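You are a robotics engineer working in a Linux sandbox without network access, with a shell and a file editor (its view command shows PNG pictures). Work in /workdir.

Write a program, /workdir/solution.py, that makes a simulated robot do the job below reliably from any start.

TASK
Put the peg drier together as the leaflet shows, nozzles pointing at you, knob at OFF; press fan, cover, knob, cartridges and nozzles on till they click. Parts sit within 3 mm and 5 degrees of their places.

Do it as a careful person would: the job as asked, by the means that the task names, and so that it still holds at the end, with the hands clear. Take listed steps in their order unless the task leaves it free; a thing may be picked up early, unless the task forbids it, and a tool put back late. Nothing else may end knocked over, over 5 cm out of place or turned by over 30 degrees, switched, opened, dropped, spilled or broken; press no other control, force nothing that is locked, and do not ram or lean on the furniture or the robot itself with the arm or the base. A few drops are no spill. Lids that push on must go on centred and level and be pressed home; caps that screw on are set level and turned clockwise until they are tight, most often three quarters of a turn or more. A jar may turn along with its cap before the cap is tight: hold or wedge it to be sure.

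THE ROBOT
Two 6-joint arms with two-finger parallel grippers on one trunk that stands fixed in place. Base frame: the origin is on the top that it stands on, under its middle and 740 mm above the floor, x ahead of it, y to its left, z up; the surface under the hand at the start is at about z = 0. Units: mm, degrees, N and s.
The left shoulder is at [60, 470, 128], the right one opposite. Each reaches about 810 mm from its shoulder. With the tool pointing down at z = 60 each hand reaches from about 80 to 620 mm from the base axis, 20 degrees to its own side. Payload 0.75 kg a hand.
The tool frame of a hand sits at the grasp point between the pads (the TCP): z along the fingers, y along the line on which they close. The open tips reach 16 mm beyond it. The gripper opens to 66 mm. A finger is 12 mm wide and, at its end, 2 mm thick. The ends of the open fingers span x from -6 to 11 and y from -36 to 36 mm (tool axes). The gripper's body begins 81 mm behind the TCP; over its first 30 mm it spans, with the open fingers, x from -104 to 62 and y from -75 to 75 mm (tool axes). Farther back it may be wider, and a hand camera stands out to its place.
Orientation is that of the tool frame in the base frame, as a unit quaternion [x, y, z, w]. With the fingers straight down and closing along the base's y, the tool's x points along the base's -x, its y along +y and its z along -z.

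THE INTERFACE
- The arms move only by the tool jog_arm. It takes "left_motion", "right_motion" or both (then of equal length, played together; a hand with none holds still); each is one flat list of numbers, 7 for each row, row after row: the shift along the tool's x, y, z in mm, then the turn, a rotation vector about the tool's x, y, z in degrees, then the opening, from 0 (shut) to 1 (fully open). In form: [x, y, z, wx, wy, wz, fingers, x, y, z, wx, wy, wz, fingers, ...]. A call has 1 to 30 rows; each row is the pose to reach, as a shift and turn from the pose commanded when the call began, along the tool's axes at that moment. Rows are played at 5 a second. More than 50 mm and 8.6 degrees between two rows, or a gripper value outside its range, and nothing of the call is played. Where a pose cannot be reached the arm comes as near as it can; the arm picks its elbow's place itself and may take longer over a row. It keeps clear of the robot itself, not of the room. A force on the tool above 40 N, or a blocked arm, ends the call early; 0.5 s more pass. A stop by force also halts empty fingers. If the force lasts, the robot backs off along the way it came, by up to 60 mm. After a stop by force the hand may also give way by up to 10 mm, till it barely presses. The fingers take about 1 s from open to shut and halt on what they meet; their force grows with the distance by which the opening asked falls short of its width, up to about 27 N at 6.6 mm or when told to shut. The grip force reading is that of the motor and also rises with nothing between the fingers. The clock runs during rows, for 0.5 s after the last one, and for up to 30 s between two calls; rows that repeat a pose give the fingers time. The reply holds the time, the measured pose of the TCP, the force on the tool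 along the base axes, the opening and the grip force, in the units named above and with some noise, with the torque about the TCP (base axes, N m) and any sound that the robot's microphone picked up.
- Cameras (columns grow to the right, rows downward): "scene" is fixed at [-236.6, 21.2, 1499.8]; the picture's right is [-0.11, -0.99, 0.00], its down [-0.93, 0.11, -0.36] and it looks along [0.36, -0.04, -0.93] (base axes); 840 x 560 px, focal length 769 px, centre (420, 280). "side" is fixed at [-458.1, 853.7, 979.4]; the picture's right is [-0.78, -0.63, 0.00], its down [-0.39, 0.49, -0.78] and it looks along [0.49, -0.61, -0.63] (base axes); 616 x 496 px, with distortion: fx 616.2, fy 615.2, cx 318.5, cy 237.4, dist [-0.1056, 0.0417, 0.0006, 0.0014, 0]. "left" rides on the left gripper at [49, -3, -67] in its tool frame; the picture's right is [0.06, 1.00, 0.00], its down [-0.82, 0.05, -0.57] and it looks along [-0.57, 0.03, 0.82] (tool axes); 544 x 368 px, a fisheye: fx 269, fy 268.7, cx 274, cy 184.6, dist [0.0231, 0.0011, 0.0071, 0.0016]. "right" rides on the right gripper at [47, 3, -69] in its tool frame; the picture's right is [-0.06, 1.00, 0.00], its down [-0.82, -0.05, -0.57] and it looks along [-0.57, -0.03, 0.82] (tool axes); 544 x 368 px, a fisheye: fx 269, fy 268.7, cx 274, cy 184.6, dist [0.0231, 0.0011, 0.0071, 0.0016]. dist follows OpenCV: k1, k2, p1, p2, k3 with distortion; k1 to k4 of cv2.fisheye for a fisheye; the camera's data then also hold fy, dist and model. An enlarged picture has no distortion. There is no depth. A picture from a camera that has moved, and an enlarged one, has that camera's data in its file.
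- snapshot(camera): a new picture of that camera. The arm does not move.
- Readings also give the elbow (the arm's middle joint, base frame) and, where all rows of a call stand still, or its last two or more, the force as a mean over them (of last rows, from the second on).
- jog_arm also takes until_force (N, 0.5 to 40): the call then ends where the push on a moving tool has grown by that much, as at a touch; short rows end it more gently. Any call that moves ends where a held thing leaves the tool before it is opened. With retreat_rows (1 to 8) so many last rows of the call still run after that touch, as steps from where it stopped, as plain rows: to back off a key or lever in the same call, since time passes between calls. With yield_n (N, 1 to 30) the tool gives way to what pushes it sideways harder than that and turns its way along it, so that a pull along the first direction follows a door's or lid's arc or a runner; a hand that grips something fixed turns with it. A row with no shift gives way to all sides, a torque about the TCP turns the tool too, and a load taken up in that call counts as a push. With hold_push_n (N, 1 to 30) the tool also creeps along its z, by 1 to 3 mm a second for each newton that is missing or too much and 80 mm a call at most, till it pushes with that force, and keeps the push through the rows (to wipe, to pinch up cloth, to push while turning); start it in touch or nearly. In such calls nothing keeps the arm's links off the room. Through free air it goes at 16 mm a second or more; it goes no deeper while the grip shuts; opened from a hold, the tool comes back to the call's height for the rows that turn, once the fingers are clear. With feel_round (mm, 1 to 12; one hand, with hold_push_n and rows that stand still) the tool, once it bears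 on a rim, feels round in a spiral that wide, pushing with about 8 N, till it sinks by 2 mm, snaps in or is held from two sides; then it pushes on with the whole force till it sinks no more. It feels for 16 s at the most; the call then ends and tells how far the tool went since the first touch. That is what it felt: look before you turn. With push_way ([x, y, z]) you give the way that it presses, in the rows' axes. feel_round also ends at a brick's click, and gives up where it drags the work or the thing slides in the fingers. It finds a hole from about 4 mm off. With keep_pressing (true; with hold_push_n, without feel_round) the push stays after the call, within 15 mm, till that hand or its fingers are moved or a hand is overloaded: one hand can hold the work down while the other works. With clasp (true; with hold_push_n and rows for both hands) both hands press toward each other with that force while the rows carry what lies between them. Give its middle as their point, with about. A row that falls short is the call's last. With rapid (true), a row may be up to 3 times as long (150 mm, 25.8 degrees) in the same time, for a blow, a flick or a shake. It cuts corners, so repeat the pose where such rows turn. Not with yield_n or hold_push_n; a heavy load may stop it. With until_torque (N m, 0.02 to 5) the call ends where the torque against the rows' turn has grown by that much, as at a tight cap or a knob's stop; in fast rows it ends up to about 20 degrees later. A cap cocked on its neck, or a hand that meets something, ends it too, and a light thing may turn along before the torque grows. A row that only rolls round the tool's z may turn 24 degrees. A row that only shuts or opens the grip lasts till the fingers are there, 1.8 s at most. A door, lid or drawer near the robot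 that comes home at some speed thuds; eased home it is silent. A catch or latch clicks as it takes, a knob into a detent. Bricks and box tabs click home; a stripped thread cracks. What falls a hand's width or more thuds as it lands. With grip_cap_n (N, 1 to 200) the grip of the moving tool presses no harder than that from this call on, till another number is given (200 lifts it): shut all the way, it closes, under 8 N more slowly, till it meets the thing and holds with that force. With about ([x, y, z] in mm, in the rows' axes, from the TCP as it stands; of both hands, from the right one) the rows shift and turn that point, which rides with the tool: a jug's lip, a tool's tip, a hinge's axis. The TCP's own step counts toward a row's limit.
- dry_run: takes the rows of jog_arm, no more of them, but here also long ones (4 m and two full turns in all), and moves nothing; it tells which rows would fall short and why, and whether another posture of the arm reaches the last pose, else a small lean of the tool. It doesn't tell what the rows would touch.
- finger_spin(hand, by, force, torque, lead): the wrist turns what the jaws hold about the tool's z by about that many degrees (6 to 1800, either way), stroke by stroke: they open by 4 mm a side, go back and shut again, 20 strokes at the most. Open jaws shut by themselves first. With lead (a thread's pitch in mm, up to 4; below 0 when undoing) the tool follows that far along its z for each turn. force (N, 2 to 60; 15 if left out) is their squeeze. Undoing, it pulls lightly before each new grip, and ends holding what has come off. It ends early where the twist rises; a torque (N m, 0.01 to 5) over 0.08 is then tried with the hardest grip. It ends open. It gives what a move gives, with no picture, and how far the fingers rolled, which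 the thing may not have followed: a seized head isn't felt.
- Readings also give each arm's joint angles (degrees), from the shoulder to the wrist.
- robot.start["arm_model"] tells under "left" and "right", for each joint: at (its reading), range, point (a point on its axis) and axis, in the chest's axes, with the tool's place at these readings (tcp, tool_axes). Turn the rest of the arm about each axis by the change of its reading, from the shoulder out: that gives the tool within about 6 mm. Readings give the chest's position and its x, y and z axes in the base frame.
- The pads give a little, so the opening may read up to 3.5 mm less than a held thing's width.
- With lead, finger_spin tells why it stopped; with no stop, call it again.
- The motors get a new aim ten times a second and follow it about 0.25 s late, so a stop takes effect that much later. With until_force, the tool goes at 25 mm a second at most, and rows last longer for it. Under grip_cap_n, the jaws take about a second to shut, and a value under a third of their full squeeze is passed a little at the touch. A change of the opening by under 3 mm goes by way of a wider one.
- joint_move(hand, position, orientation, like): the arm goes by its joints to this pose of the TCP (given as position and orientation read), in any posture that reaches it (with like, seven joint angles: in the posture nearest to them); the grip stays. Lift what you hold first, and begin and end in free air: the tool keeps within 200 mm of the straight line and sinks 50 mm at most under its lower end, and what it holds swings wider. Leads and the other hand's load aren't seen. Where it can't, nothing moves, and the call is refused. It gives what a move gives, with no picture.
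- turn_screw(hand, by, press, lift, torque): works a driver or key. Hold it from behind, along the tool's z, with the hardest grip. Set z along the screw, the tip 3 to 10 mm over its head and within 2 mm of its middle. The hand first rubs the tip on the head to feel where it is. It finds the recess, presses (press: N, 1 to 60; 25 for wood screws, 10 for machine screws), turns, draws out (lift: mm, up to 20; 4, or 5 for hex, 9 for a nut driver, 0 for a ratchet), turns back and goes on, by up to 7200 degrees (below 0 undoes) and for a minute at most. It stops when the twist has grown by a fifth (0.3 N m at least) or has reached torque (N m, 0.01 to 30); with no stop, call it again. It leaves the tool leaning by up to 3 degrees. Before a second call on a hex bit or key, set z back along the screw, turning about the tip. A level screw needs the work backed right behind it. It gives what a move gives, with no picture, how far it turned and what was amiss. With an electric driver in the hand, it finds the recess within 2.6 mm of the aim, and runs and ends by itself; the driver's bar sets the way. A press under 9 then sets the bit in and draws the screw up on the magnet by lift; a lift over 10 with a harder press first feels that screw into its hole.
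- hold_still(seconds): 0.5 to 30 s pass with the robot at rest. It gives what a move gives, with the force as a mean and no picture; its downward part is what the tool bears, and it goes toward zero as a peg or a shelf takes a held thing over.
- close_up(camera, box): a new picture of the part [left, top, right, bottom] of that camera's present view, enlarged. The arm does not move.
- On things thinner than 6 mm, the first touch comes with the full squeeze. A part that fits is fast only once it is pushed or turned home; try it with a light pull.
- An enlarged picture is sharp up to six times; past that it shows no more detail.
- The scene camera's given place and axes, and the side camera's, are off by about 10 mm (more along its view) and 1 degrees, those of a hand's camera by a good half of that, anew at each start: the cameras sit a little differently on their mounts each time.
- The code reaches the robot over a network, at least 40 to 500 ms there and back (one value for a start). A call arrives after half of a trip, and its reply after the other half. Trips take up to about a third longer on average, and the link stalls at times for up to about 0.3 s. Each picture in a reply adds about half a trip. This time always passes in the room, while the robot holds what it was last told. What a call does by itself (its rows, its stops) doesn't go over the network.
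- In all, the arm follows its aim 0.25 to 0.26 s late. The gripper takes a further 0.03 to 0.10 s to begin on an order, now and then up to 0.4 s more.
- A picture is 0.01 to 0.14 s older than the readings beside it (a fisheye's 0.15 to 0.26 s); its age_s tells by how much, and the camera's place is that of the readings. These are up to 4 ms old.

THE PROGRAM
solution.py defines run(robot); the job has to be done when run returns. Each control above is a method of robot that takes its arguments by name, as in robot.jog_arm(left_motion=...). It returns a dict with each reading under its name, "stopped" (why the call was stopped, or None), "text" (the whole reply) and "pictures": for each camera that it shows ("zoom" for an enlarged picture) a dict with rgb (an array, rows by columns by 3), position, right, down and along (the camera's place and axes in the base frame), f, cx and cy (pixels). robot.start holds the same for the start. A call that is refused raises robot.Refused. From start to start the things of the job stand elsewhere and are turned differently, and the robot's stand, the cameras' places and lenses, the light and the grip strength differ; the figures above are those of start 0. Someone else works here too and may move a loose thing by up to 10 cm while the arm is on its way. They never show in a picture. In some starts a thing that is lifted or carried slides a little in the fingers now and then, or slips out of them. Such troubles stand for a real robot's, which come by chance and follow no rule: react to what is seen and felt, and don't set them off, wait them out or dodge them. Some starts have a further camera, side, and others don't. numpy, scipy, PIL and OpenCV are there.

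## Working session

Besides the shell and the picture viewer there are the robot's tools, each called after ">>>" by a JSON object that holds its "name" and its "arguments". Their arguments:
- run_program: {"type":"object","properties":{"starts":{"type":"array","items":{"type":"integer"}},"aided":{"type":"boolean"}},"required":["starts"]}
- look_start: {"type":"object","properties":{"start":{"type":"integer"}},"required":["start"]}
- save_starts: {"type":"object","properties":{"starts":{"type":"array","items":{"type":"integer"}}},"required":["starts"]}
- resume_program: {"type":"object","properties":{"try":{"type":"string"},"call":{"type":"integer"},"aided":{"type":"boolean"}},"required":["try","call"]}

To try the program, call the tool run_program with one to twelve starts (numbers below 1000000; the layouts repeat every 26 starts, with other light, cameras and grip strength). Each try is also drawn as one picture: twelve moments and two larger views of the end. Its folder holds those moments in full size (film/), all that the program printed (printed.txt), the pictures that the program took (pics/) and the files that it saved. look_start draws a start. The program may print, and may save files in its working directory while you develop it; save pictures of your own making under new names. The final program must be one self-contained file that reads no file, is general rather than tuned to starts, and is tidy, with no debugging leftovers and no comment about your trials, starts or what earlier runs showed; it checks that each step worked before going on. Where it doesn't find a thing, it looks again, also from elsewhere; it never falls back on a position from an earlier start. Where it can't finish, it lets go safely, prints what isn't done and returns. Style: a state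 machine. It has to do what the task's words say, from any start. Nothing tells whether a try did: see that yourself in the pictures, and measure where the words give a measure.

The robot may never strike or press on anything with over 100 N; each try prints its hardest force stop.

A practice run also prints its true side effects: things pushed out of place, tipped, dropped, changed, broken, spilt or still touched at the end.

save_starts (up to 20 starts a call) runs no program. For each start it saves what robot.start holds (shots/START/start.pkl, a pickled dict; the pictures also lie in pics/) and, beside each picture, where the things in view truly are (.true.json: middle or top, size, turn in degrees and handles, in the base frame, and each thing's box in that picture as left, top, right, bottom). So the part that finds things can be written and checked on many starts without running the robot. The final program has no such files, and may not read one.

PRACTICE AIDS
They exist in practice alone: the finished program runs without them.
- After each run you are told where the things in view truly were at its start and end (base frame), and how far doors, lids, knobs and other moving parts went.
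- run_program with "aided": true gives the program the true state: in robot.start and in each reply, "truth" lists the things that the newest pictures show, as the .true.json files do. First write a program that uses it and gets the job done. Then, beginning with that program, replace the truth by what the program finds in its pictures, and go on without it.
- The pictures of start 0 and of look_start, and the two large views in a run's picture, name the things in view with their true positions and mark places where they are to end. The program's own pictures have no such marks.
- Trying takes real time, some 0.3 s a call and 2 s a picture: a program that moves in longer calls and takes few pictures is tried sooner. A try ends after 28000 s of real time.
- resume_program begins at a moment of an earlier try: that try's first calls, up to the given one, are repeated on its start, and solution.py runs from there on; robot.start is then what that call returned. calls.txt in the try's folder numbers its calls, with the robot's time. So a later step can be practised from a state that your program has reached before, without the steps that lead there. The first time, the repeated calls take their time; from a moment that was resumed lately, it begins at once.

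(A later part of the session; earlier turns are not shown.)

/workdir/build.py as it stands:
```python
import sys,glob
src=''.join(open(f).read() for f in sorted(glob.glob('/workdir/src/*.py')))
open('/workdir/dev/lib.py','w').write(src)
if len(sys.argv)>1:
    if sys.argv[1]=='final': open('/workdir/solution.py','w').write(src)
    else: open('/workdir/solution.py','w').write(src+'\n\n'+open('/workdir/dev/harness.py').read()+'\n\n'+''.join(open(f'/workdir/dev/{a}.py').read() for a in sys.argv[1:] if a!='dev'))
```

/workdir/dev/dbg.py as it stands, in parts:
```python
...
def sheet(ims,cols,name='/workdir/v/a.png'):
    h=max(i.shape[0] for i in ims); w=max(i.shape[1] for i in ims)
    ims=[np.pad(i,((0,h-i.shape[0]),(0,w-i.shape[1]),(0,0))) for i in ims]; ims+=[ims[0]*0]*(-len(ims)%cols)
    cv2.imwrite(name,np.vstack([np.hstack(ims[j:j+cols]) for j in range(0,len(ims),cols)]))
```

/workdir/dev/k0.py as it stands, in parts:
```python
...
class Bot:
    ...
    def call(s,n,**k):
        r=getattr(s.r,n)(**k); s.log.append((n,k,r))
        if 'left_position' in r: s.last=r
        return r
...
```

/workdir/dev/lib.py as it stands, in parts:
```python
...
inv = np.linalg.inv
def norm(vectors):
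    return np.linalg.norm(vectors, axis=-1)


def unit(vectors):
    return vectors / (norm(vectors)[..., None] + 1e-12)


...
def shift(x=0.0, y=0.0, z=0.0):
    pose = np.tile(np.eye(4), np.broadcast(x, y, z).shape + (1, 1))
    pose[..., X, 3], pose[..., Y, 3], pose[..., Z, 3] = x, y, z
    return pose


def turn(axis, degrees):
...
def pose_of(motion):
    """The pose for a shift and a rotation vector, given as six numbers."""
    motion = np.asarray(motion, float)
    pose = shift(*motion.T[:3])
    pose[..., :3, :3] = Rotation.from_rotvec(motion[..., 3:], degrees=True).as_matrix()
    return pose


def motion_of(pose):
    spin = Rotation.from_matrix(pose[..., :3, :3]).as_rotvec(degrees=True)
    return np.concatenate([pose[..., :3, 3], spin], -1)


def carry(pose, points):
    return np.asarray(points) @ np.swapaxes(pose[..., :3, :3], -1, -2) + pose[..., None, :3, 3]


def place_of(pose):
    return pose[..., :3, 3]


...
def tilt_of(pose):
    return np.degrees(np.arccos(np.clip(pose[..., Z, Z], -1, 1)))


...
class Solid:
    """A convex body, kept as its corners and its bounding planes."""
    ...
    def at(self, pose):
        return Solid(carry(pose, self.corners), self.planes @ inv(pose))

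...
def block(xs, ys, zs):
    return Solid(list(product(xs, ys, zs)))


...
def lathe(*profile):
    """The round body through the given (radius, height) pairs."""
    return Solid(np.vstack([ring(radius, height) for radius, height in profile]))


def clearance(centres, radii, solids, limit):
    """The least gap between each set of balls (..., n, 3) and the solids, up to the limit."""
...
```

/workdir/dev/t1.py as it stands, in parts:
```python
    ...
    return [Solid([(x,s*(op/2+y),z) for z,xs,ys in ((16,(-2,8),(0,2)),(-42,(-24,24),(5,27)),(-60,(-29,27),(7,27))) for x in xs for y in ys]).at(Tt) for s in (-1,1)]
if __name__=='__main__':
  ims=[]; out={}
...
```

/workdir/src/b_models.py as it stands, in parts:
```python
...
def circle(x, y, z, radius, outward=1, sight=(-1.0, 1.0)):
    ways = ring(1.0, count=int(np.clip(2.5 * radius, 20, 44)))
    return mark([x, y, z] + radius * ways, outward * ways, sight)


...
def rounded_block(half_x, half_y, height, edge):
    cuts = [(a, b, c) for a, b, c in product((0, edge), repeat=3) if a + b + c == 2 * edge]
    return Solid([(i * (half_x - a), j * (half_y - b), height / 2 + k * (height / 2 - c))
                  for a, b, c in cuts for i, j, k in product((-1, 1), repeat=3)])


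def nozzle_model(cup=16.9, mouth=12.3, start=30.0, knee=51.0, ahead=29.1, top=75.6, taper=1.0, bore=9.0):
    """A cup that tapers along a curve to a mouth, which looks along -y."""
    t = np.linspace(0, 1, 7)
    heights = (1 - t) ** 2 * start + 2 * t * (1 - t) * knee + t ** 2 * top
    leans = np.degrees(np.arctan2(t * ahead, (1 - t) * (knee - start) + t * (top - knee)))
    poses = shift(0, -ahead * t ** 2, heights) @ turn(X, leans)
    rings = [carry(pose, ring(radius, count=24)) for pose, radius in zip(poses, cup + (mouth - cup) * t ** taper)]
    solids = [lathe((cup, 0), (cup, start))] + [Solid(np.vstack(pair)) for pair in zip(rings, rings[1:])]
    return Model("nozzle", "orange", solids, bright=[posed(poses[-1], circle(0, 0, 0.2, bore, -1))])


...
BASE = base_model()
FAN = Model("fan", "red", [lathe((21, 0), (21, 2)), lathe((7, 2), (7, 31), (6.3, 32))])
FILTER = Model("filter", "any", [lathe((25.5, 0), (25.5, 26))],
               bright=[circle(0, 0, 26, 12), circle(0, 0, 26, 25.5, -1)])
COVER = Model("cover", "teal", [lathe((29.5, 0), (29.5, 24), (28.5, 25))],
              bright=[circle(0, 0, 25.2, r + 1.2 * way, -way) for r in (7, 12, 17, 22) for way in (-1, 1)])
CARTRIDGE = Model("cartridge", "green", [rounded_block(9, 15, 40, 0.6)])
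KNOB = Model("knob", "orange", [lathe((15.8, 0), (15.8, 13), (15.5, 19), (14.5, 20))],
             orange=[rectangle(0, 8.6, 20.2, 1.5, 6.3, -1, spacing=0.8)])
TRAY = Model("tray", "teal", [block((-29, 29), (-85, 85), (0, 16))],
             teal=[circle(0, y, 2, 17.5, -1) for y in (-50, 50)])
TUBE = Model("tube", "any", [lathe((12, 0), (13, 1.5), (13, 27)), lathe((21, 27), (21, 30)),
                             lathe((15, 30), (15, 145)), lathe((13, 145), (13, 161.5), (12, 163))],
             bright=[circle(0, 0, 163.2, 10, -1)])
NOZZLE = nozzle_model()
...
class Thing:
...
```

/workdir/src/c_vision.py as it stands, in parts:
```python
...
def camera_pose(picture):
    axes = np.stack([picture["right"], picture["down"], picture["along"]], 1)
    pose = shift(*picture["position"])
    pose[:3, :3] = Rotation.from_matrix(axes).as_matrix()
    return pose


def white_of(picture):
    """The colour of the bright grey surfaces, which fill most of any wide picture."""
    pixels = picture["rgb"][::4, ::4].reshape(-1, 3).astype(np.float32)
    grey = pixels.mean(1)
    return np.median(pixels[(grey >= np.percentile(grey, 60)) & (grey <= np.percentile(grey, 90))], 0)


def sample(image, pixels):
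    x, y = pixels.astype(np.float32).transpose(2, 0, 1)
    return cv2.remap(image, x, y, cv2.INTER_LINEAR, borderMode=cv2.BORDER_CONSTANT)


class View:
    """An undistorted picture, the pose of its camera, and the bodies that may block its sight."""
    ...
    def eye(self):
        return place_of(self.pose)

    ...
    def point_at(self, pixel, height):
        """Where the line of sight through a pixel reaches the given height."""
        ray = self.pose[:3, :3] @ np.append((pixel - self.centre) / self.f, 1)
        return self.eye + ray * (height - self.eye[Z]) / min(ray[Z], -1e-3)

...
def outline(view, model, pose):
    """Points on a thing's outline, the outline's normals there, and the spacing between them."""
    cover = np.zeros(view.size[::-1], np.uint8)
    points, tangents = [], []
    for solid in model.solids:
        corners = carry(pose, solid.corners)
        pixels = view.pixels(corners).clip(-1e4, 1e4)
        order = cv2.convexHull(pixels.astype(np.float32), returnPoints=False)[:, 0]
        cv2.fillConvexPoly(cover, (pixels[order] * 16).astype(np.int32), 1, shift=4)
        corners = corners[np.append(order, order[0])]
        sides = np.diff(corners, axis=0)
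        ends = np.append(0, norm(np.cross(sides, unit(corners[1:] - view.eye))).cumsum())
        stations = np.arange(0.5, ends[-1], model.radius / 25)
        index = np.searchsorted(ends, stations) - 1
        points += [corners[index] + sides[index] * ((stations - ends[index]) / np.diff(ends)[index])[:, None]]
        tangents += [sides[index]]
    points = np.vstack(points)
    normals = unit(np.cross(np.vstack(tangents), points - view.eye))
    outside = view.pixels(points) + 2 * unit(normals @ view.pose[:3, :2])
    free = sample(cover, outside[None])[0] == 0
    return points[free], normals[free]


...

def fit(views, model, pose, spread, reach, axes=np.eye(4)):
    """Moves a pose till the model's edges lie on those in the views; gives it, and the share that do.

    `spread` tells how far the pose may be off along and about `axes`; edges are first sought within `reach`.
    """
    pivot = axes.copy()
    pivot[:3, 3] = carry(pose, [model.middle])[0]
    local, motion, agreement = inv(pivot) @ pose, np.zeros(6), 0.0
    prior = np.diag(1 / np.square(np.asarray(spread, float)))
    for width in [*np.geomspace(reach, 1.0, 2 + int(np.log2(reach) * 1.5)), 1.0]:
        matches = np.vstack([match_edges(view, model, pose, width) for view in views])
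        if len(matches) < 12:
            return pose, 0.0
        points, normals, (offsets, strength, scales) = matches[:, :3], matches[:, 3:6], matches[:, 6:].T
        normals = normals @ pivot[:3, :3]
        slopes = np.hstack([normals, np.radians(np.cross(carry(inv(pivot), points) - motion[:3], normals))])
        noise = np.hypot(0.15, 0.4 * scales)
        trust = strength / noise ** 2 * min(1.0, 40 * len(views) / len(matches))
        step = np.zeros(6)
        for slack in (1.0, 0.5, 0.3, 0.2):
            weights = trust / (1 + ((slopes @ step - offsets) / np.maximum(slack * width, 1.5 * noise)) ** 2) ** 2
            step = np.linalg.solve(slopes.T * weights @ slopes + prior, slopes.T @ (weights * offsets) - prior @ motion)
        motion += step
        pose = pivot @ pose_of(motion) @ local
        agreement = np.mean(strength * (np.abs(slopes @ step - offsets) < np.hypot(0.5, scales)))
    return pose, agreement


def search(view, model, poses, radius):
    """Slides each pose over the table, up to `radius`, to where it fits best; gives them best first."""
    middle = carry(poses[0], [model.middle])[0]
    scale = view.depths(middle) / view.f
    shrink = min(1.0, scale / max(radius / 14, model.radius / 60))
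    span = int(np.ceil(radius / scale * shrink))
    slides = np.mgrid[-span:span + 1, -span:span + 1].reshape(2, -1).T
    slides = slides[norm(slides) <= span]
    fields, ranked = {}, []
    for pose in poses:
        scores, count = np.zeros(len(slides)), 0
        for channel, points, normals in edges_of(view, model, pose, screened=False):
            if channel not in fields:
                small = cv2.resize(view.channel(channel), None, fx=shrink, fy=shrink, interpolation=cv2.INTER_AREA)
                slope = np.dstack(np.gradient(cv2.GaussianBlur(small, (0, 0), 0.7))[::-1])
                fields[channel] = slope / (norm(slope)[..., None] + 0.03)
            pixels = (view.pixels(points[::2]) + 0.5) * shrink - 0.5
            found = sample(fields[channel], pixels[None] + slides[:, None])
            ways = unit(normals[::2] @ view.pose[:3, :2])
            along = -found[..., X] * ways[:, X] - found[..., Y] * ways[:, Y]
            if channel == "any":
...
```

View /workdir/v/b.png

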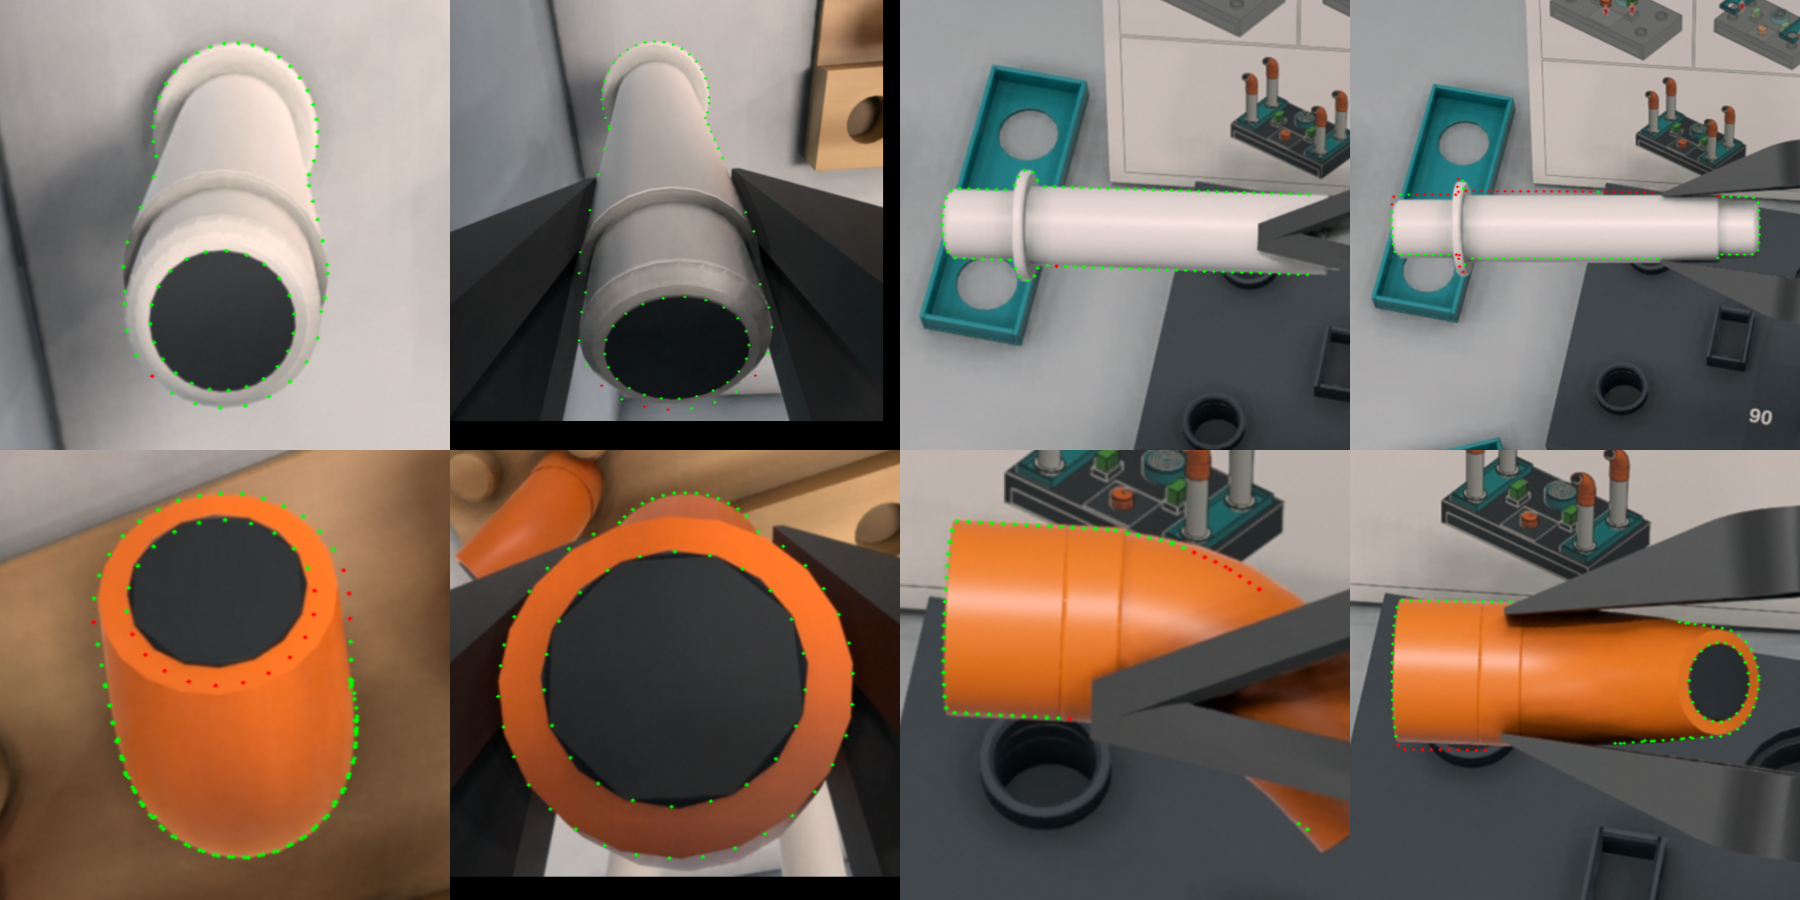

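```bash
cd /workdir; python - <<'E'
import re
p='src/b_models.py'; s=open(p).read()
s=s.replace("cup=16.9, mouth=12.3, start=30.0, knee=51.0, ahead=29.1, top=75.6, taper=1.0","cup=17.0, mouth=12.1, start=30.0, knee=52.5, ahead=28.5, top=75.8, taper=1.2")
s=s.replace("lathe((21, 0), (21, 2)), lathe((7, 2), (7, 31), (6.3, 32))","lathe((21, 0), (21, 2.4)), lathe((6.9, 2.4), (6.9, 31), (6.2, 32))")
s=s.replace("circle(0, 0, 26, 12)","circle(0, 0, 26, 10.8)")
s=s.replace("lathe((29.5, 0), (29.5, 24), (28.5, 25))","lathe((29.5, 0), (29.5, 23.3), (28.2, 24.4))").replace("25.2, r + 1.2 * way","25, r + 1.15 * way").replace("(7, 12, 17, 22)","(6.9, 11.9, 16.9, 21.9)")
s=s.replace("rounded_block(9, 15, 40, 0.6)","rounded_block(9, 15, 40, 1.0)")
s=s.replace("lathe((15.8, 0), (15.8, 13), (15.5, 19), (14.5, 20))","lathe((16, 0), (16, 13), (14.9, 18.6), (13.6, 19.8))").replace("0, 8.6, 20.2, 1.5, 6.3","0, 8.3, 20, 1.65, 6.3")
s=s.replace("2, 17.5, -1","2, 17.3, -1")
s=s.replace("lathe((13, 145), (13, 161.5), (12, 163))","lathe((13, 145), (13, 160.2), (11, 162.5))").replace("163.2, 10, -1","163, 9.3, -1")
open(p,'w').write(s)
p='src/c_vision.py'; s=open(p).read()
s=s.replace('''    """Points on a thing's outline, the outline's normals there, and the spacing between them."""
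    cover = np.zeros(view.size[::-1], np.uint8)
''','''    """Evenly spaced points on a thing's outline, and the outline's normals there."""
    cover = np.zeros(view.size[::-1], np.uint8)
    spacing = norm(np.ptp(view.pixels(carry(pose, model.corners)).clip(0, view.size), axis=0)) / 70 + 0.5
''')
s=s.replace('''        corners = corners[np.append(order, order[0])]
        sides = np.diff(corners, axis=0)
        ends = np.append(0, norm(np.cross(sides, unit(corners[1:] - view.eye))).cumsum())
        stations = np.arange(0.5, ends[-1], model.radius / 25)
''','''        order = np.append(order, order[0])
        corners = corners[order]
        sides = np.diff(corners, axis=0)
        ends = np.append(0, norm(np.diff(pixels[order], axis=0)).cumsum())
        stations = np.arange(0.5, ends[-1], max(spacing, ends[-1] / 400))
''')
s=s.replace('''def fit(views, model, pose, spread, reach, axes=np.eye(4)):
    """Moves a pose till the model's edges lie on those in the views; gives it, and the share that do.

    `spread` tells how far the pose may be off along and about `axes`; edges are first sought within `reach`.
    """
    pivot = axes.copy()
    pivot[:3, 3] = carry(pose, [model.middle])[0]
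    local, motion, agreement = inv(pivot) @ pose, np.zeros(6), 0.0
    prior = np.diag(1 / np.square(np.asarray(spread, float)))
    for width in [*np.geomspace(reach, 1.0, 2 + int(np.log2(reach) * 1.5)), 1.0]:
        matches =''','''def converge(views, model, pivot, local, spread, reach, motion):
    """Matches edges and corrects the pose in turn, within an ever shorter reach."""
    prior, pose, agreement = np.diag(1 / spread ** 2), pivot @ pose_of(motion) @ local, 0.0
    for width in [*np.geomspace(reach, 1.0, 2 + int(np.log2(reach) * 1.5)), 1.0]:
        matches =''')
s=s.replace("        motion += step\n","        motion = motion + step\n")
s=s.replace('''    return pose, agreement


def search''','''    return pose, agreement


def fit(views, model, pose, spread, reach, pivot=None, tries=5):
    """Moves a pose till the model's edges lie on those in the views; gives it, and the share that do.

    `spread` tells how far the pose may be off along and about the axes of `pivot`, which is upright and in
    the thing's middle if left out. Edges are first sought within `reach`, from up to `tries` first guesses.
    """
    if pivot is None:
        pivot = shift(*carry(pose, [model.middle])[0])
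    spread, best = np.asarray(spread, float), (pose, 0.0)
    scatter = np.minimum(spread, [reach] * 3 + [np.degrees(reach / model.radius)] * 3)
    guesses = np.vstack([np.zeros(6), np.random.default_rng(0).normal(size=(tries - 1, 6)) * scatter * 0.7])
    for guess in guesses:
        result = converge(views, model, pivot, inv(pivot) @ pose, spread, reach, guess)
        best = max(best, result, key=lambda entry: entry[1])
        if best[1] > 0.93:
            break
    return best


def search''')
open(p,'w').write(s)
E
cat > src/d_arm.py <<'E'


# ---------------------------------------------------------------- the arms

SHOULDERS = {"left": (60, 470, 128), "right": (60, -470, 128)}
ELBOW, FOREARM, HAND = (59.55, 0, 300), 300.0, 199.8
LOWEST = np.array([-110, -70, 20, -150, 10, -168.0])
HIGHEST = np.array([110, 66, 160, 150, 120, 168.0])
PARKED = np.array([0, -32, 62, 0, 105, 0.0])
SAG = np.array([0, -0.9, -0.5, 0, -0.05, 0])
FRICTION = np.array([0.1, 0.6, 0.43, 0.23, 0.22, 0.19])
FULL_OPENING = 66.0
PAD = 10.0

FINGER = np.array([[16, -2, 8, 0, 2], [-42, -24, 24, 5, 27], [-56, -29, 27, 7, 27], [-74, -21, 18, 7, 27.0]])
UPPER_ARM = [block((-28, 28), (-28, 28), (130, 270)), block((-30, 85), (-48, 48), (255, 335))]
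LOWER_ARM = [block((-28, 28), (-30, 30), (0, 190)), block((-35, 35), (-45, 45), (180, 325))]
GRIPPER = [block((-22, 28), (-76, 76), (-105, -72)), block((-40, 14), (-24, 24), (-135, -85)),
           block((-118, -62), (-23, 23), (-138, -93)), block((-65, -40), (-15, 15), (-135, -110)),
           block((38, 64), (-16, 16), (-98, -72)), block((-35, 35), (-40, 40), (-220, -135))]
LINK_BEADS = [np.vstack([solid.beads() for solid in link]) + [0, 0, 0, 4] for link in (UPPER_ARM, LOWER_ARM, GRIPPER)]


def finger_points(opening, way):
    """Points on the surface of one finger; FINGER holds its sections as z, x from, x to, y from, y to."""
    heights = np.array([16, 10, 2, -8, -19, -30, -42, -56, -74])
    sections = np.array([np.interp(-heights, -FINGER[:, 0], column) for column in FINGER.T]).T
    return np.array([(x, way * (opening / 2 + y), z) for z, x0, x1, y0, y1 in sections
                     for x in (x0, (x0 + x1) / 2, x1) for y in (y0, y1)])


def hand_beads(opening):
    points = np.vstack([finger_points(opening, way) for way in (-1, 1)])
    return np.vstack([LINK_BEADS[2], np.column_stack([points, np.zeros(len(points))])])


def links(side, joints):
    """The poses of upper arm, forearm and tool."""
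    waist, shoulder, elbow, roll, pitch, spin = np.moveaxis(joints, -1, 0)
    upper = shift(*SHOULDERS[side]) @ turn(Z, waist) @ turn(Y, shoulder)
    lower = upper @ shift(*ELBOW) @ turn(Y, elbow)
    return upper, lower, lower @ shift(z=FOREARM) @ turn(Z, roll) @ turn(Y, pitch) @ turn(Z, spin) @ shift(z=HAND)


def solve(side, tool):
    """The joint angles for tool poses; not a number where the arm is too short."""
    x, y, z = np.moveaxis(place_of(tool) - HAND * tool[..., :3, Z] - SHOULDERS[side], -1, 0)
    upper, crook, out = norm(np.array(ELBOW)), np.arctan2(ELBOW[X], ELBOW[Z]), np.hypot(x, y)
    cosine = (out ** 2 + z ** 2 - upper ** 2 - FOREARM ** 2) / (2 * upper * FOREARM)
    bend = np.arccos(np.where(np.abs(cosine) <= 1, cosine, np.nan))
    lean = np.arctan2(out, z) - np.arctan2(FOREARM * np.sin(bend), upper + FOREARM * np.cos(bend))
    waist, shoulder, elbow = np.degrees([np.arctan2(y, x), lean - crook, bend + crook])
    wrist = turn(Y, -shoulder - elbow) @ turn(Z, -waist) @ tool
    roll, spin = np.arctan2(wrist[..., Y, Z], wrist[..., X, Z]), np.arctan2(wrist[..., Z, Y], -wrist[..., Z, X])
    return np.stack([waist, shoulder, elbow, np.degrees(roll), tilt_of(wrist), np.degrees(spin)], -1)


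def slack(joints):
    """How far the joints are from their nearest limit; negative beyond one or out of reach."""
    return np.nan_to_num(np.minimum(joints - LOWEST, HIGHEST - joints).min(-1), nan=-1.0)


def between(start, end, spacing):
    """Joint angles from start to end, so close that no point of the arm moves much more than `spacing`."""
    travel = np.radians(np.abs(end - start)) @ [500, 500, 400, 180, 200, 100]
    return np.linspace(start, end, 2 + int(travel / spacing))


class Setback(Exception):
    """A step did not work; the job looks again and plans anew."""


class Arm:
    """One arm with its gripper and camera. `joints` and `tool` are corrected by the calibration."""

    def __init__(self, robot, side):
        self.robot, self.side = robot, side
        self.offsets, self.mount = np.zeros(6), np.eye(4)
        self.held, self.grasp, self.grip = None, None, 1.0
        self.bias, self.ways = SAG.copy(), np.zeros(6)
        self.note(robot.start)
        self.aim = self.reading
        self.lens = robot.start["pictures"][side]
        self.white, self.bracket = white_of(self.lens), inv(self.reading) @ camera_pose(self.lens)

    def note(self, reply):
        self.reading = shift(*reply[f"{self.side}_position"])
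        self.reading[:3, :3] = Rotation.from_quat(reply[f"{self.side}_orientation"]).as_matrix()
        self.opening = reply[f"{self.side}_opening"]

    @property
    def joints(self):
        return solve(self.side, self.reading) + self.offsets

    @property
    def tool(self):
        return links(self.side, self.joints)[2]

    @property
    def camera(self):
        """The camera's pose in the tool frame."""
        return self.bracket @ self.mount

    def fingers(self):
        return [Solid(finger_points(self.opening, way)).at(self.tool) for way in (-1, 1)]

    def solids(self):
        poses = links(self.side, self.joints)
        bodies = [solid.at(pose) for link, pose in zip((UPPER_ARM, LOWER_ARM, GRIPPER), poses) for solid in link]
        return bodies + self.fingers()

    def gaps(self, joints, solids, opening=None, load=None, limit=30):
        """The room round the arm in each of the postures, with the beads of a load given in the tool frame."""
        hand = hand_beads(self.opening if opening is None else opening)
        beads = [*LINK_BEADS[:2], hand if load is None else np.vstack([hand, load])]
        centres = np.concatenate([carry(pose, b[:, :3]) for pose, b in zip(links(self.side, joints), beads)], -2)
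        return clearance(centres, np.concatenate([b[:, 3] for b in beads]), solids, limit)

    def load(self):
        if self.held is None:
            return None
        beads = self.held.model.beads
        return np.column_stack([carry(self.grasp, beads[:, :3]), beads[:, 3]])

    def look(self, points):
        """An enlarged picture that holds the given points."""
        local = carry(inv(self.tool @ self.camera), points)
        pixels = unit(local[:, :2]) * np.arctan2(norm(local[:, :2]), local[:, Z])[:, None] * self.lens["f"]
        picture = close_up(self.robot, self.side, pixels + [self.lens["cx"], self.lens["cy"]])
        self.reading = camera_pose(picture) @ inv(self.bracket)
        view = View(picture, self.tool @ self.camera, self.white)
        view.screens = self.fingers()
        return view

    def jog(self, poses, **options):
        """Plays commanded tool poses in one call."""
        rows = np.column_stack([motion_of(inv(self.aim) @ poses), np.full(len(poses), self.grip)])
        reply = self.robot.jog_arm(**{f"{self.side}_motion": rows.ravel().round(3).tolist()}, **options)
        self.note(reply)
        self.aim = self.reading if reply["stopped"] else poses[-1]
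        return reply

    def follow(self, path, rest=1):
        """Takes the joints through the postures, commanding each ahead by what gravity and friction take."""
        commands, last = [solve(self.side, self.aim)], self.joints
        for joints in path:
            self.ways = np.where(np.abs(joints - last) > 0.04, np.sign(joints - last), self.ways)
            commands, last = commands + [joints - self.offsets + self.bias + self.ways * FRICTION], joints
        poses = [self.aim]
        for start, end in zip(commands, commands[1:]):
            step = motion_of(inv(links(self.side, start)[2]) @ links(self.side, end)[2])
            count = 1 + int(max(norm(step[:3]) / 47, norm(step[3:]) / 8.2))
            poses += list(links(self.side, np.linspace(start, end, count + 1)[1:])[2])
        poses = np.array(poses[1:] + poses[-1:] * rest)
        while len(poses):
            turned = np.maximum.accumulate(norm(motion_of(inv(self.aim) @ poses[:30])[:, 3:]))
            reply = self.jog(poses[:np.sum(turned < 165)])
            if reply["stopped"]:
                raise Setback(f"the {self.side} arm was stopped: {reply['stopped']}")
            poses = poses[np.sum(turned < 165):]
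        error = last - self.joints
        if np.abs(error).max() > 5:
            raise Setback(f"the {self.side} arm did not get where it was sent")
        self.bias = np.clip(self.bias + 0.5 * error, SAG - 1.2, SAG + 1.2)

    def line(self, goal, step=20.0, rest=1):
        """Moves the tool straight to the goal, by `step` mm a row."""
        start = self.tool
        motion = motion_of(inv(start) @ goal)
        count = 1 + int(max(norm(motion[:3]), 4 * norm(motion[3:])) / step)
        path = solve(self.side, start @ pose_of(motion * np.linspace(0, 1, count + 1)[1:, None]))
        if not (slack(path) > -4).all() or np.isnan(path).any():
            raise Setback(f"the {self.side} arm cannot follow a line")
        self.follow(path, rest)

    def route(self, goal, solids):
        """The shortest clear way to a posture, over a few postures in between."""
        start, load = self.joints, self.load()
        need = min(20, self.gaps(np.array([start, goal]), solids, load=load).min() - 2)
        lifts = [end - [0, lift, 0, 0, 0, 0] for end in (start, goal) for lift in (8, 18, 35)]
        random = np.random.default_rng(0)
        for count in (0, 30, 120):
            mixes = start + random.uniform(size=(count, 6)) * (goal - start)
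            mixes += random.normal(size=(count, 6)) * [15, 15, 20, 15, 20, 15] - [0, 15, 10, 0, 0, 0]
            stops = np.clip(np.vstack([lifts, mixes]), LOWEST, HIGHEST)
            stops = np.vstack([start, goal, stops[self.gaps(stops, solids, load=load) > max(need, 15)]])
            lengths, checked = norm((stops[:, None] - stops) * [1, 1, 1, 0.5, 0.5, 0.3]) + 10, set()
            for _ in range(150):
                total, before = dijkstra(lengths, indices=0, return_predecessors=True)
                if np.isinf(total[1]):
                    break
                order = [1]
                while order[0] != 0:
                    order.insert(0, before[order[0]])
                for a, b in set(zip(order, order[1:])) - checked:
                    if self.gaps(between(stops[a], stops[b], 25), solids, load=load).min() < need:
                        lengths[a, b] = lengths[b, a] = 0
                        break
                    checked.add((a, b))
                else:
                    return stops[order]
        raise Setback(f"no clear way for the {self.side} arm")

    def travel(self, goal, solids):
        """Moves to a posture by a clear way, starting and stopping gently."""
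        stops = self.route(goal, solids)
        dense = np.vstack([between(a, b, 8) for a, b in zip(stops, stops[1:])])
        poses = links(self.side, dense)[2]
        steps = motion_of(inv(poses[:-1]) @ poses[1:])
        paces = np.maximum(norm(steps[:, :3]) / 36, norm(steps[:, 3:]) / 7)
        clock = np.append(0, np.maximum(paces, np.abs(np.diff(dense, axis=0)).max(1) / 9).cumsum())
        count = int(clock[-1]) + 3
        speeds = np.minimum(1, np.minimum(np.arange(1, count + 1), np.arange(count, 0, -1)) / 3)
        times = speeds.cumsum() / speeds.sum() * clock[-1]
        self.follow(np.array([np.interp(times, clock, column) for column in dense.T]).T)

    def set_grip(self, opening):
        self.grip = float(np.clip(opening / FULL_OPENING, 0, 1))
        return self.jog(np.array([self.aim] * 2))


def close_up(robot, camera, pixels):
    """An enlarged picture of the part of a camera's view that holds the given pixels."""
    size = np.array(robot.start["pictures"][camera]["rgb"].shape[1::-1])
    low, high = pixels.min(0).clip(0, size - 60), pixels.max(0).clip(60, size)
    spare = np.maximum(60 - (high - low), 0) / 2
    box = np.append(low - spare, high + spare).round().astype(int).tolist()
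    return robot.close_up(camera=camera, box=box)["pictures"]["zoom"]
E
python build.py; cat > dev/t3.py <<'E'
from dbg import *
import time
q=np.random.default_rng(0).uniform(LOWEST,HIGHEST,(1000,6)); P=links('left',q)[2]; e=np.abs(solve('left',P)-q).max(1); print((e<1e-6).mean())
print([len(b) for b in LINK_BEADS],len(hand_beads(60)),place_of(links('left',PARKED)[2]))
st=pickle.load(open('/workdir/shots/0/start.pkl','rb')); print(st['pictures']['left']['right'],st['pictures']['left']['position'],st['left_position'],st['left_orientation'])
class R: start=st
a=Arm(R,'left'); b=Arm(R,'right'); print(a.joints,motion_of(a.bracket))
p=st['pictures']['scene']; v=View(p,camera_pose(p),white_of(p)); im=p['rgb'][...,::-1].copy()
for s in a.solids()+b.solids(): cv2.polylines(im,[cv2.convexHull(v.pixels(s.corners).astype('i4'))],True,(0,255,255))
cv2.imwrite('/workdir/v/a.png',im)
t=time.time(); print(a.route(PARKED,b.solids()+Thing(BASE,shift(405,-47,62)).solids()),time.time()-t)
E
cd dev; python t3.py
```

```text
0.85
[8, 11, 25] 133 [242.81 470.   532.5 ]
[-0.06  1.    0.01] [300.3  47.8 303.3] [349.3, 50.0, 236.0] [0.002, 1.0, 0.007, -0.004]
[-55.47  38.92  29.2    0.09 112.8  -55.21] [ 49.53  -1.46 -66.93 -27.99 -26.38  83.65]
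[[-55.47  38.92  29.2    0.09 112.8  -55.21]
 [  0.   -32.    62.     0.   105.     0.  ]] 0.004491329193115234
```

```bash
cd /workdir; python - <<'E'
import pickle
st=pickle.load(open('/workdir/shots/0/start.pkl','rb')); print(list(map(float,st['pictures']['left']['right'])))
p='src/d_arm.py'; s=open(p).read()
s=s.replace("PARKED = np.array([0, -32, 62, 0, 105, 0.0])","PARKED = np.array([0, -28, 78, 0, 90, 0.0])")
s=s.replace('''    """How far the joints are from their nearest limit; negative beyond one or out of reach."""
    return np.nan_to_num(np.minimum(joints - LOWEST, HIGHEST - joints).min(-1), nan=-1.0)''','''    """How far the joints are from a limit, or the wrist from the waist's axis; negative if not allowed."""
    wrist_out = np.sin(np.radians(joints[..., 1] + 11)) + np.sin(np.radians(joints[..., 1] + joints[..., 2]))
    room = np.minimum(np.minimum(joints - LOWEST, HIGHEST - joints).min(-1), 100 * (wrist_out - 0.3))
    return np.nan_to_num(room, nan=-99.0)''')
s=s.replace("if not (slack(path) > -4).all() or np.isnan(path).any():","if slack(path).min() < -4:")
s=s.replace('''            stops = np.clip(np.vstack([lifts, mixes]), LOWEST, HIGHEST)
            stops = np.vstack([start, goal, stops[self.gaps(stops, solids, load=load) > max(need, 15)]])''','''            stops = np.vstack([lifts, mixes])
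            stops = np.vstack([start, goal, stops[(self.gaps(stops, solids, load=load) > 15) & (slack(stops) > 0)]])''')
open(p,'w').write(s)
E
python build.py
```

```text
[-0.0555, 0.9984, 0.0143]
```

View /workdir/v/a.png

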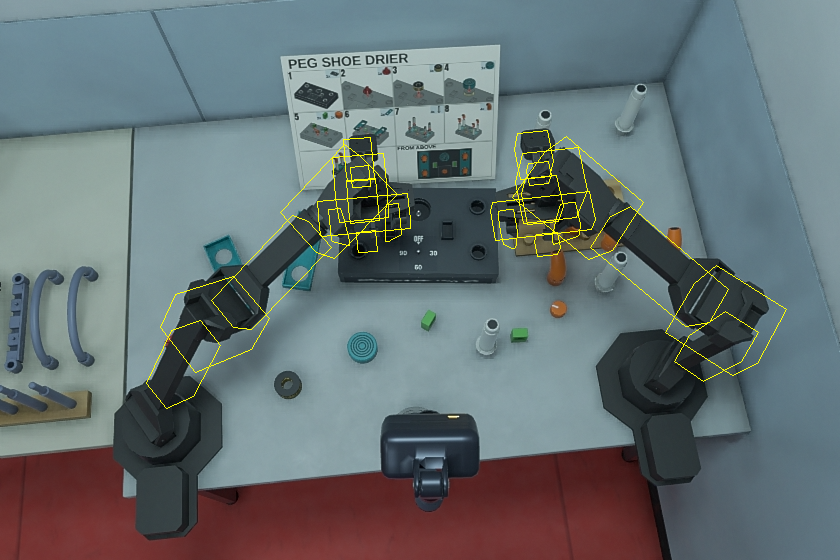

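```bash
cd /workdir; sed -i 's/^LOWER_ARM = .*/LOWER_ARM = [block((-45, 45), (-48, 48), (-30, 100)), block((-28, 28), (-28, 28), (90, 180)),\n             block((-45, 45), (-48, 48), (170, 330))]/; s/^UPPER_ARM = .*/UPPER_ARM = [block((-25, 25), (-25, 25), (130, 315))]/' src/d_arm.py; python build.py; cd dev; cat > t4.py <<'E'
from dbg import *
import json
def load(n):
    st=pickle.load(open(f'/workdir/shots/{n}/start.pkl','rb')); p=st['pictures']['scene']; v=View(p,camera_pose(p),white_of(p))
    th=json.load(open(f'/workdir/shots/{n}/pics/000_scene.true.json'))['things']
    # correct the camera with the true boxes of small fully visible things
    P=np.array([t['centre'] for t in th if max(t['size'])<90 or 'tray' in t['name']]); U=np.array([[(t['box'][0]+t['box'][2])/2-.5,(t['box'][1]+t['box'][3])/2-.5] for t in th if max(t['size'])<90 or 'tray' in t['name']])
    C=v.pose.copy()
    def f(x): v.pose=C@pose_of(x); return np.r_[(v.pixels(P)-U).ravel()/.6,x/[10,10,15,1,1,1]]
    r=least_squares(f,np.zeros(6),loss='soft_l1'); r=least_squares(f,r.x,loss='cauchy'); f(r.x)
    v.screens=Arm(type('R',(),{'start':st}),'left').solids()+Arm(type('R',(),{'start':st}),'right').solids()
    return st,v,th,r.x
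if __name__=='__main__':
    st,v,th,x=load(0); print(x)
    for n,p in dict(BL=(299,189),BR=(495,181),tBR=(664,83),tFR=(750,431),tBL=(132,128),tFL=(123,496)).items(): print(n,v.point_at(np.array(p),0))
    for z in (200,220,240,260,280): print(z,v.point_at(np.array((281,56)),z),v.point_at(np.array((501,45)),z))
    ims=[]
    for n in (0,2,4,8,9,12,14,21):
        st,v,th,x=load(n); g=np.mgrid[800:-120:-2.,620:-760:-2.]; P=np.dstack([g[0],g[1],0*g[0]]); im=(sample(v.rgb,v.pixels(P))*150).clip(0,255).astype('u1')[...,::-1].copy()
        im[(800-720)//2,::6]=(0,0,255); im[::6,(620+620)//2]=(0,0,255); im[(800-520)//2,::6]=(0,255,0); im[::6,310]=(0,255,0); cv2.putText(im,str(n),(5,20),0,.7,(0,255,255),2); ims.append(im)
    sheet(ims,2)
E
python t4.py
```

```text
[-70.66   2.73  24.11  -0.88   2.56  -1.26]
BL [545.93 191.1    0.  ]
BR [ 529.99 -230.      0.  ]
tBR [ 748.93 -658.23    0.  ]
tFR [ -53.84 -651.05    0.  ]
tBL [723.44 541.21   0.  ]
tFL [-51.22 542.65   0.  ]
200 [736.63 196.56 200.  ] [ 731.38 -242.71  200.  ]
220 [721.61 194.9  220.  ] [ 716.43 -237.49  220.  ]
240 [706.58 193.24 240.  ] [ 701.49 -232.26  240.  ]
260 [691.55 191.58 260.  ] [ 686.54 -227.04  260.  ]
280 [676.53 189.92 280.  ] [ 671.6  -221.81  280.  ]Traceback (most recent call last):
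  File "/workdir/dev/t4.py", line 19, in <module>
    st,v,th,x=load(n); g=np.mgrid[800:-120:-2.,620:-760:-2.]; P=np.dstack([g[0],g[1],0*g[0]]); im=(sample(v.rgb,v.pixels(P))*150).clip(0,255).astype('u1')[...,::-1].copy()
              ~~~~^^^
  File "/workdir/dev/t4.py", line 7, in load
    P=np.array([t['centre'] for t in th if max(t['size'])<90 or 'tray' in t['name']]); U=np.array([[(t['box'][0]+t['box'][2])/2-.5,(t['box'][1]+t['box'][3])/2-.5] for t in th if max(t['size'])<90 or 'tray' in t['name']])
                                                                                                     ~^^^^^^^
KeyError: 'box'
```

View /workdir/v/a.png

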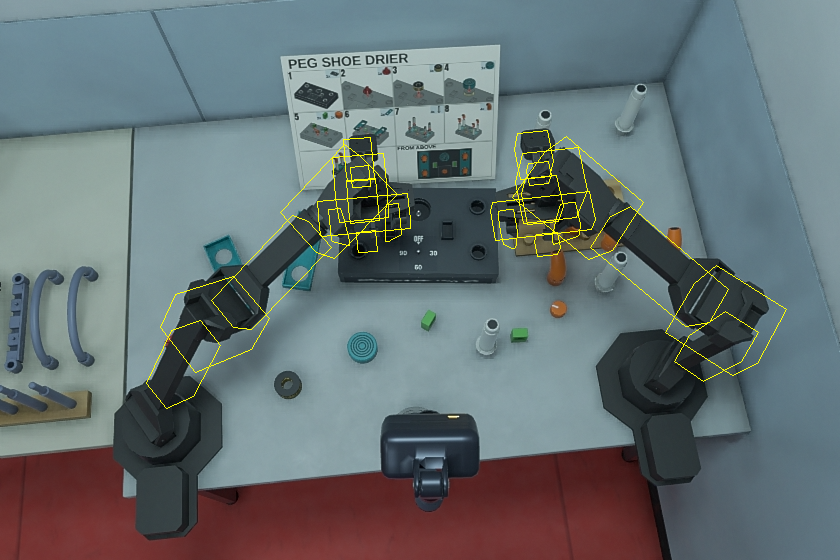

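```bash
cd /workdir/dev; python - <<'E'
s=open('t4.py').read()
s=s.replace("    # correct","    th=[t for t in th if 'box' in t]\n    # correct").replace("x/[10,10,15,1,1,1]","x/[1,1,3,1,1,1]")
open('t4.py','w').write(s)
E
python t4.py
```

```text
[-0.04  0.06  9.38 -0.9  -0.04 -0.77]
BL [553.4  196.83   0.  ]
BR [ 530.82 -227.7     0.  ]
tBR [ 742.09 -647.01    0.  ]
tFR [ -54.17 -644.82    0.  ]
tBL [741.94 559.95   0.  ]
tFL [-55.   553.66   0.  ]
200 [749.59 195.35 200.  ] [ 732.81 -248.05  200.  ]
220 [734.36 192.65 220.  ] [ 717.84 -243.88  220.  ]
240 [719.13 189.95 240.  ] [ 702.88 -239.72  240.  ]
260 [703.91 187.24 260.  ] [ 687.91 -235.55  260.  ]
280 [688.68 184.54 280.  ] [ 672.95 -231.38  280.  ]
```

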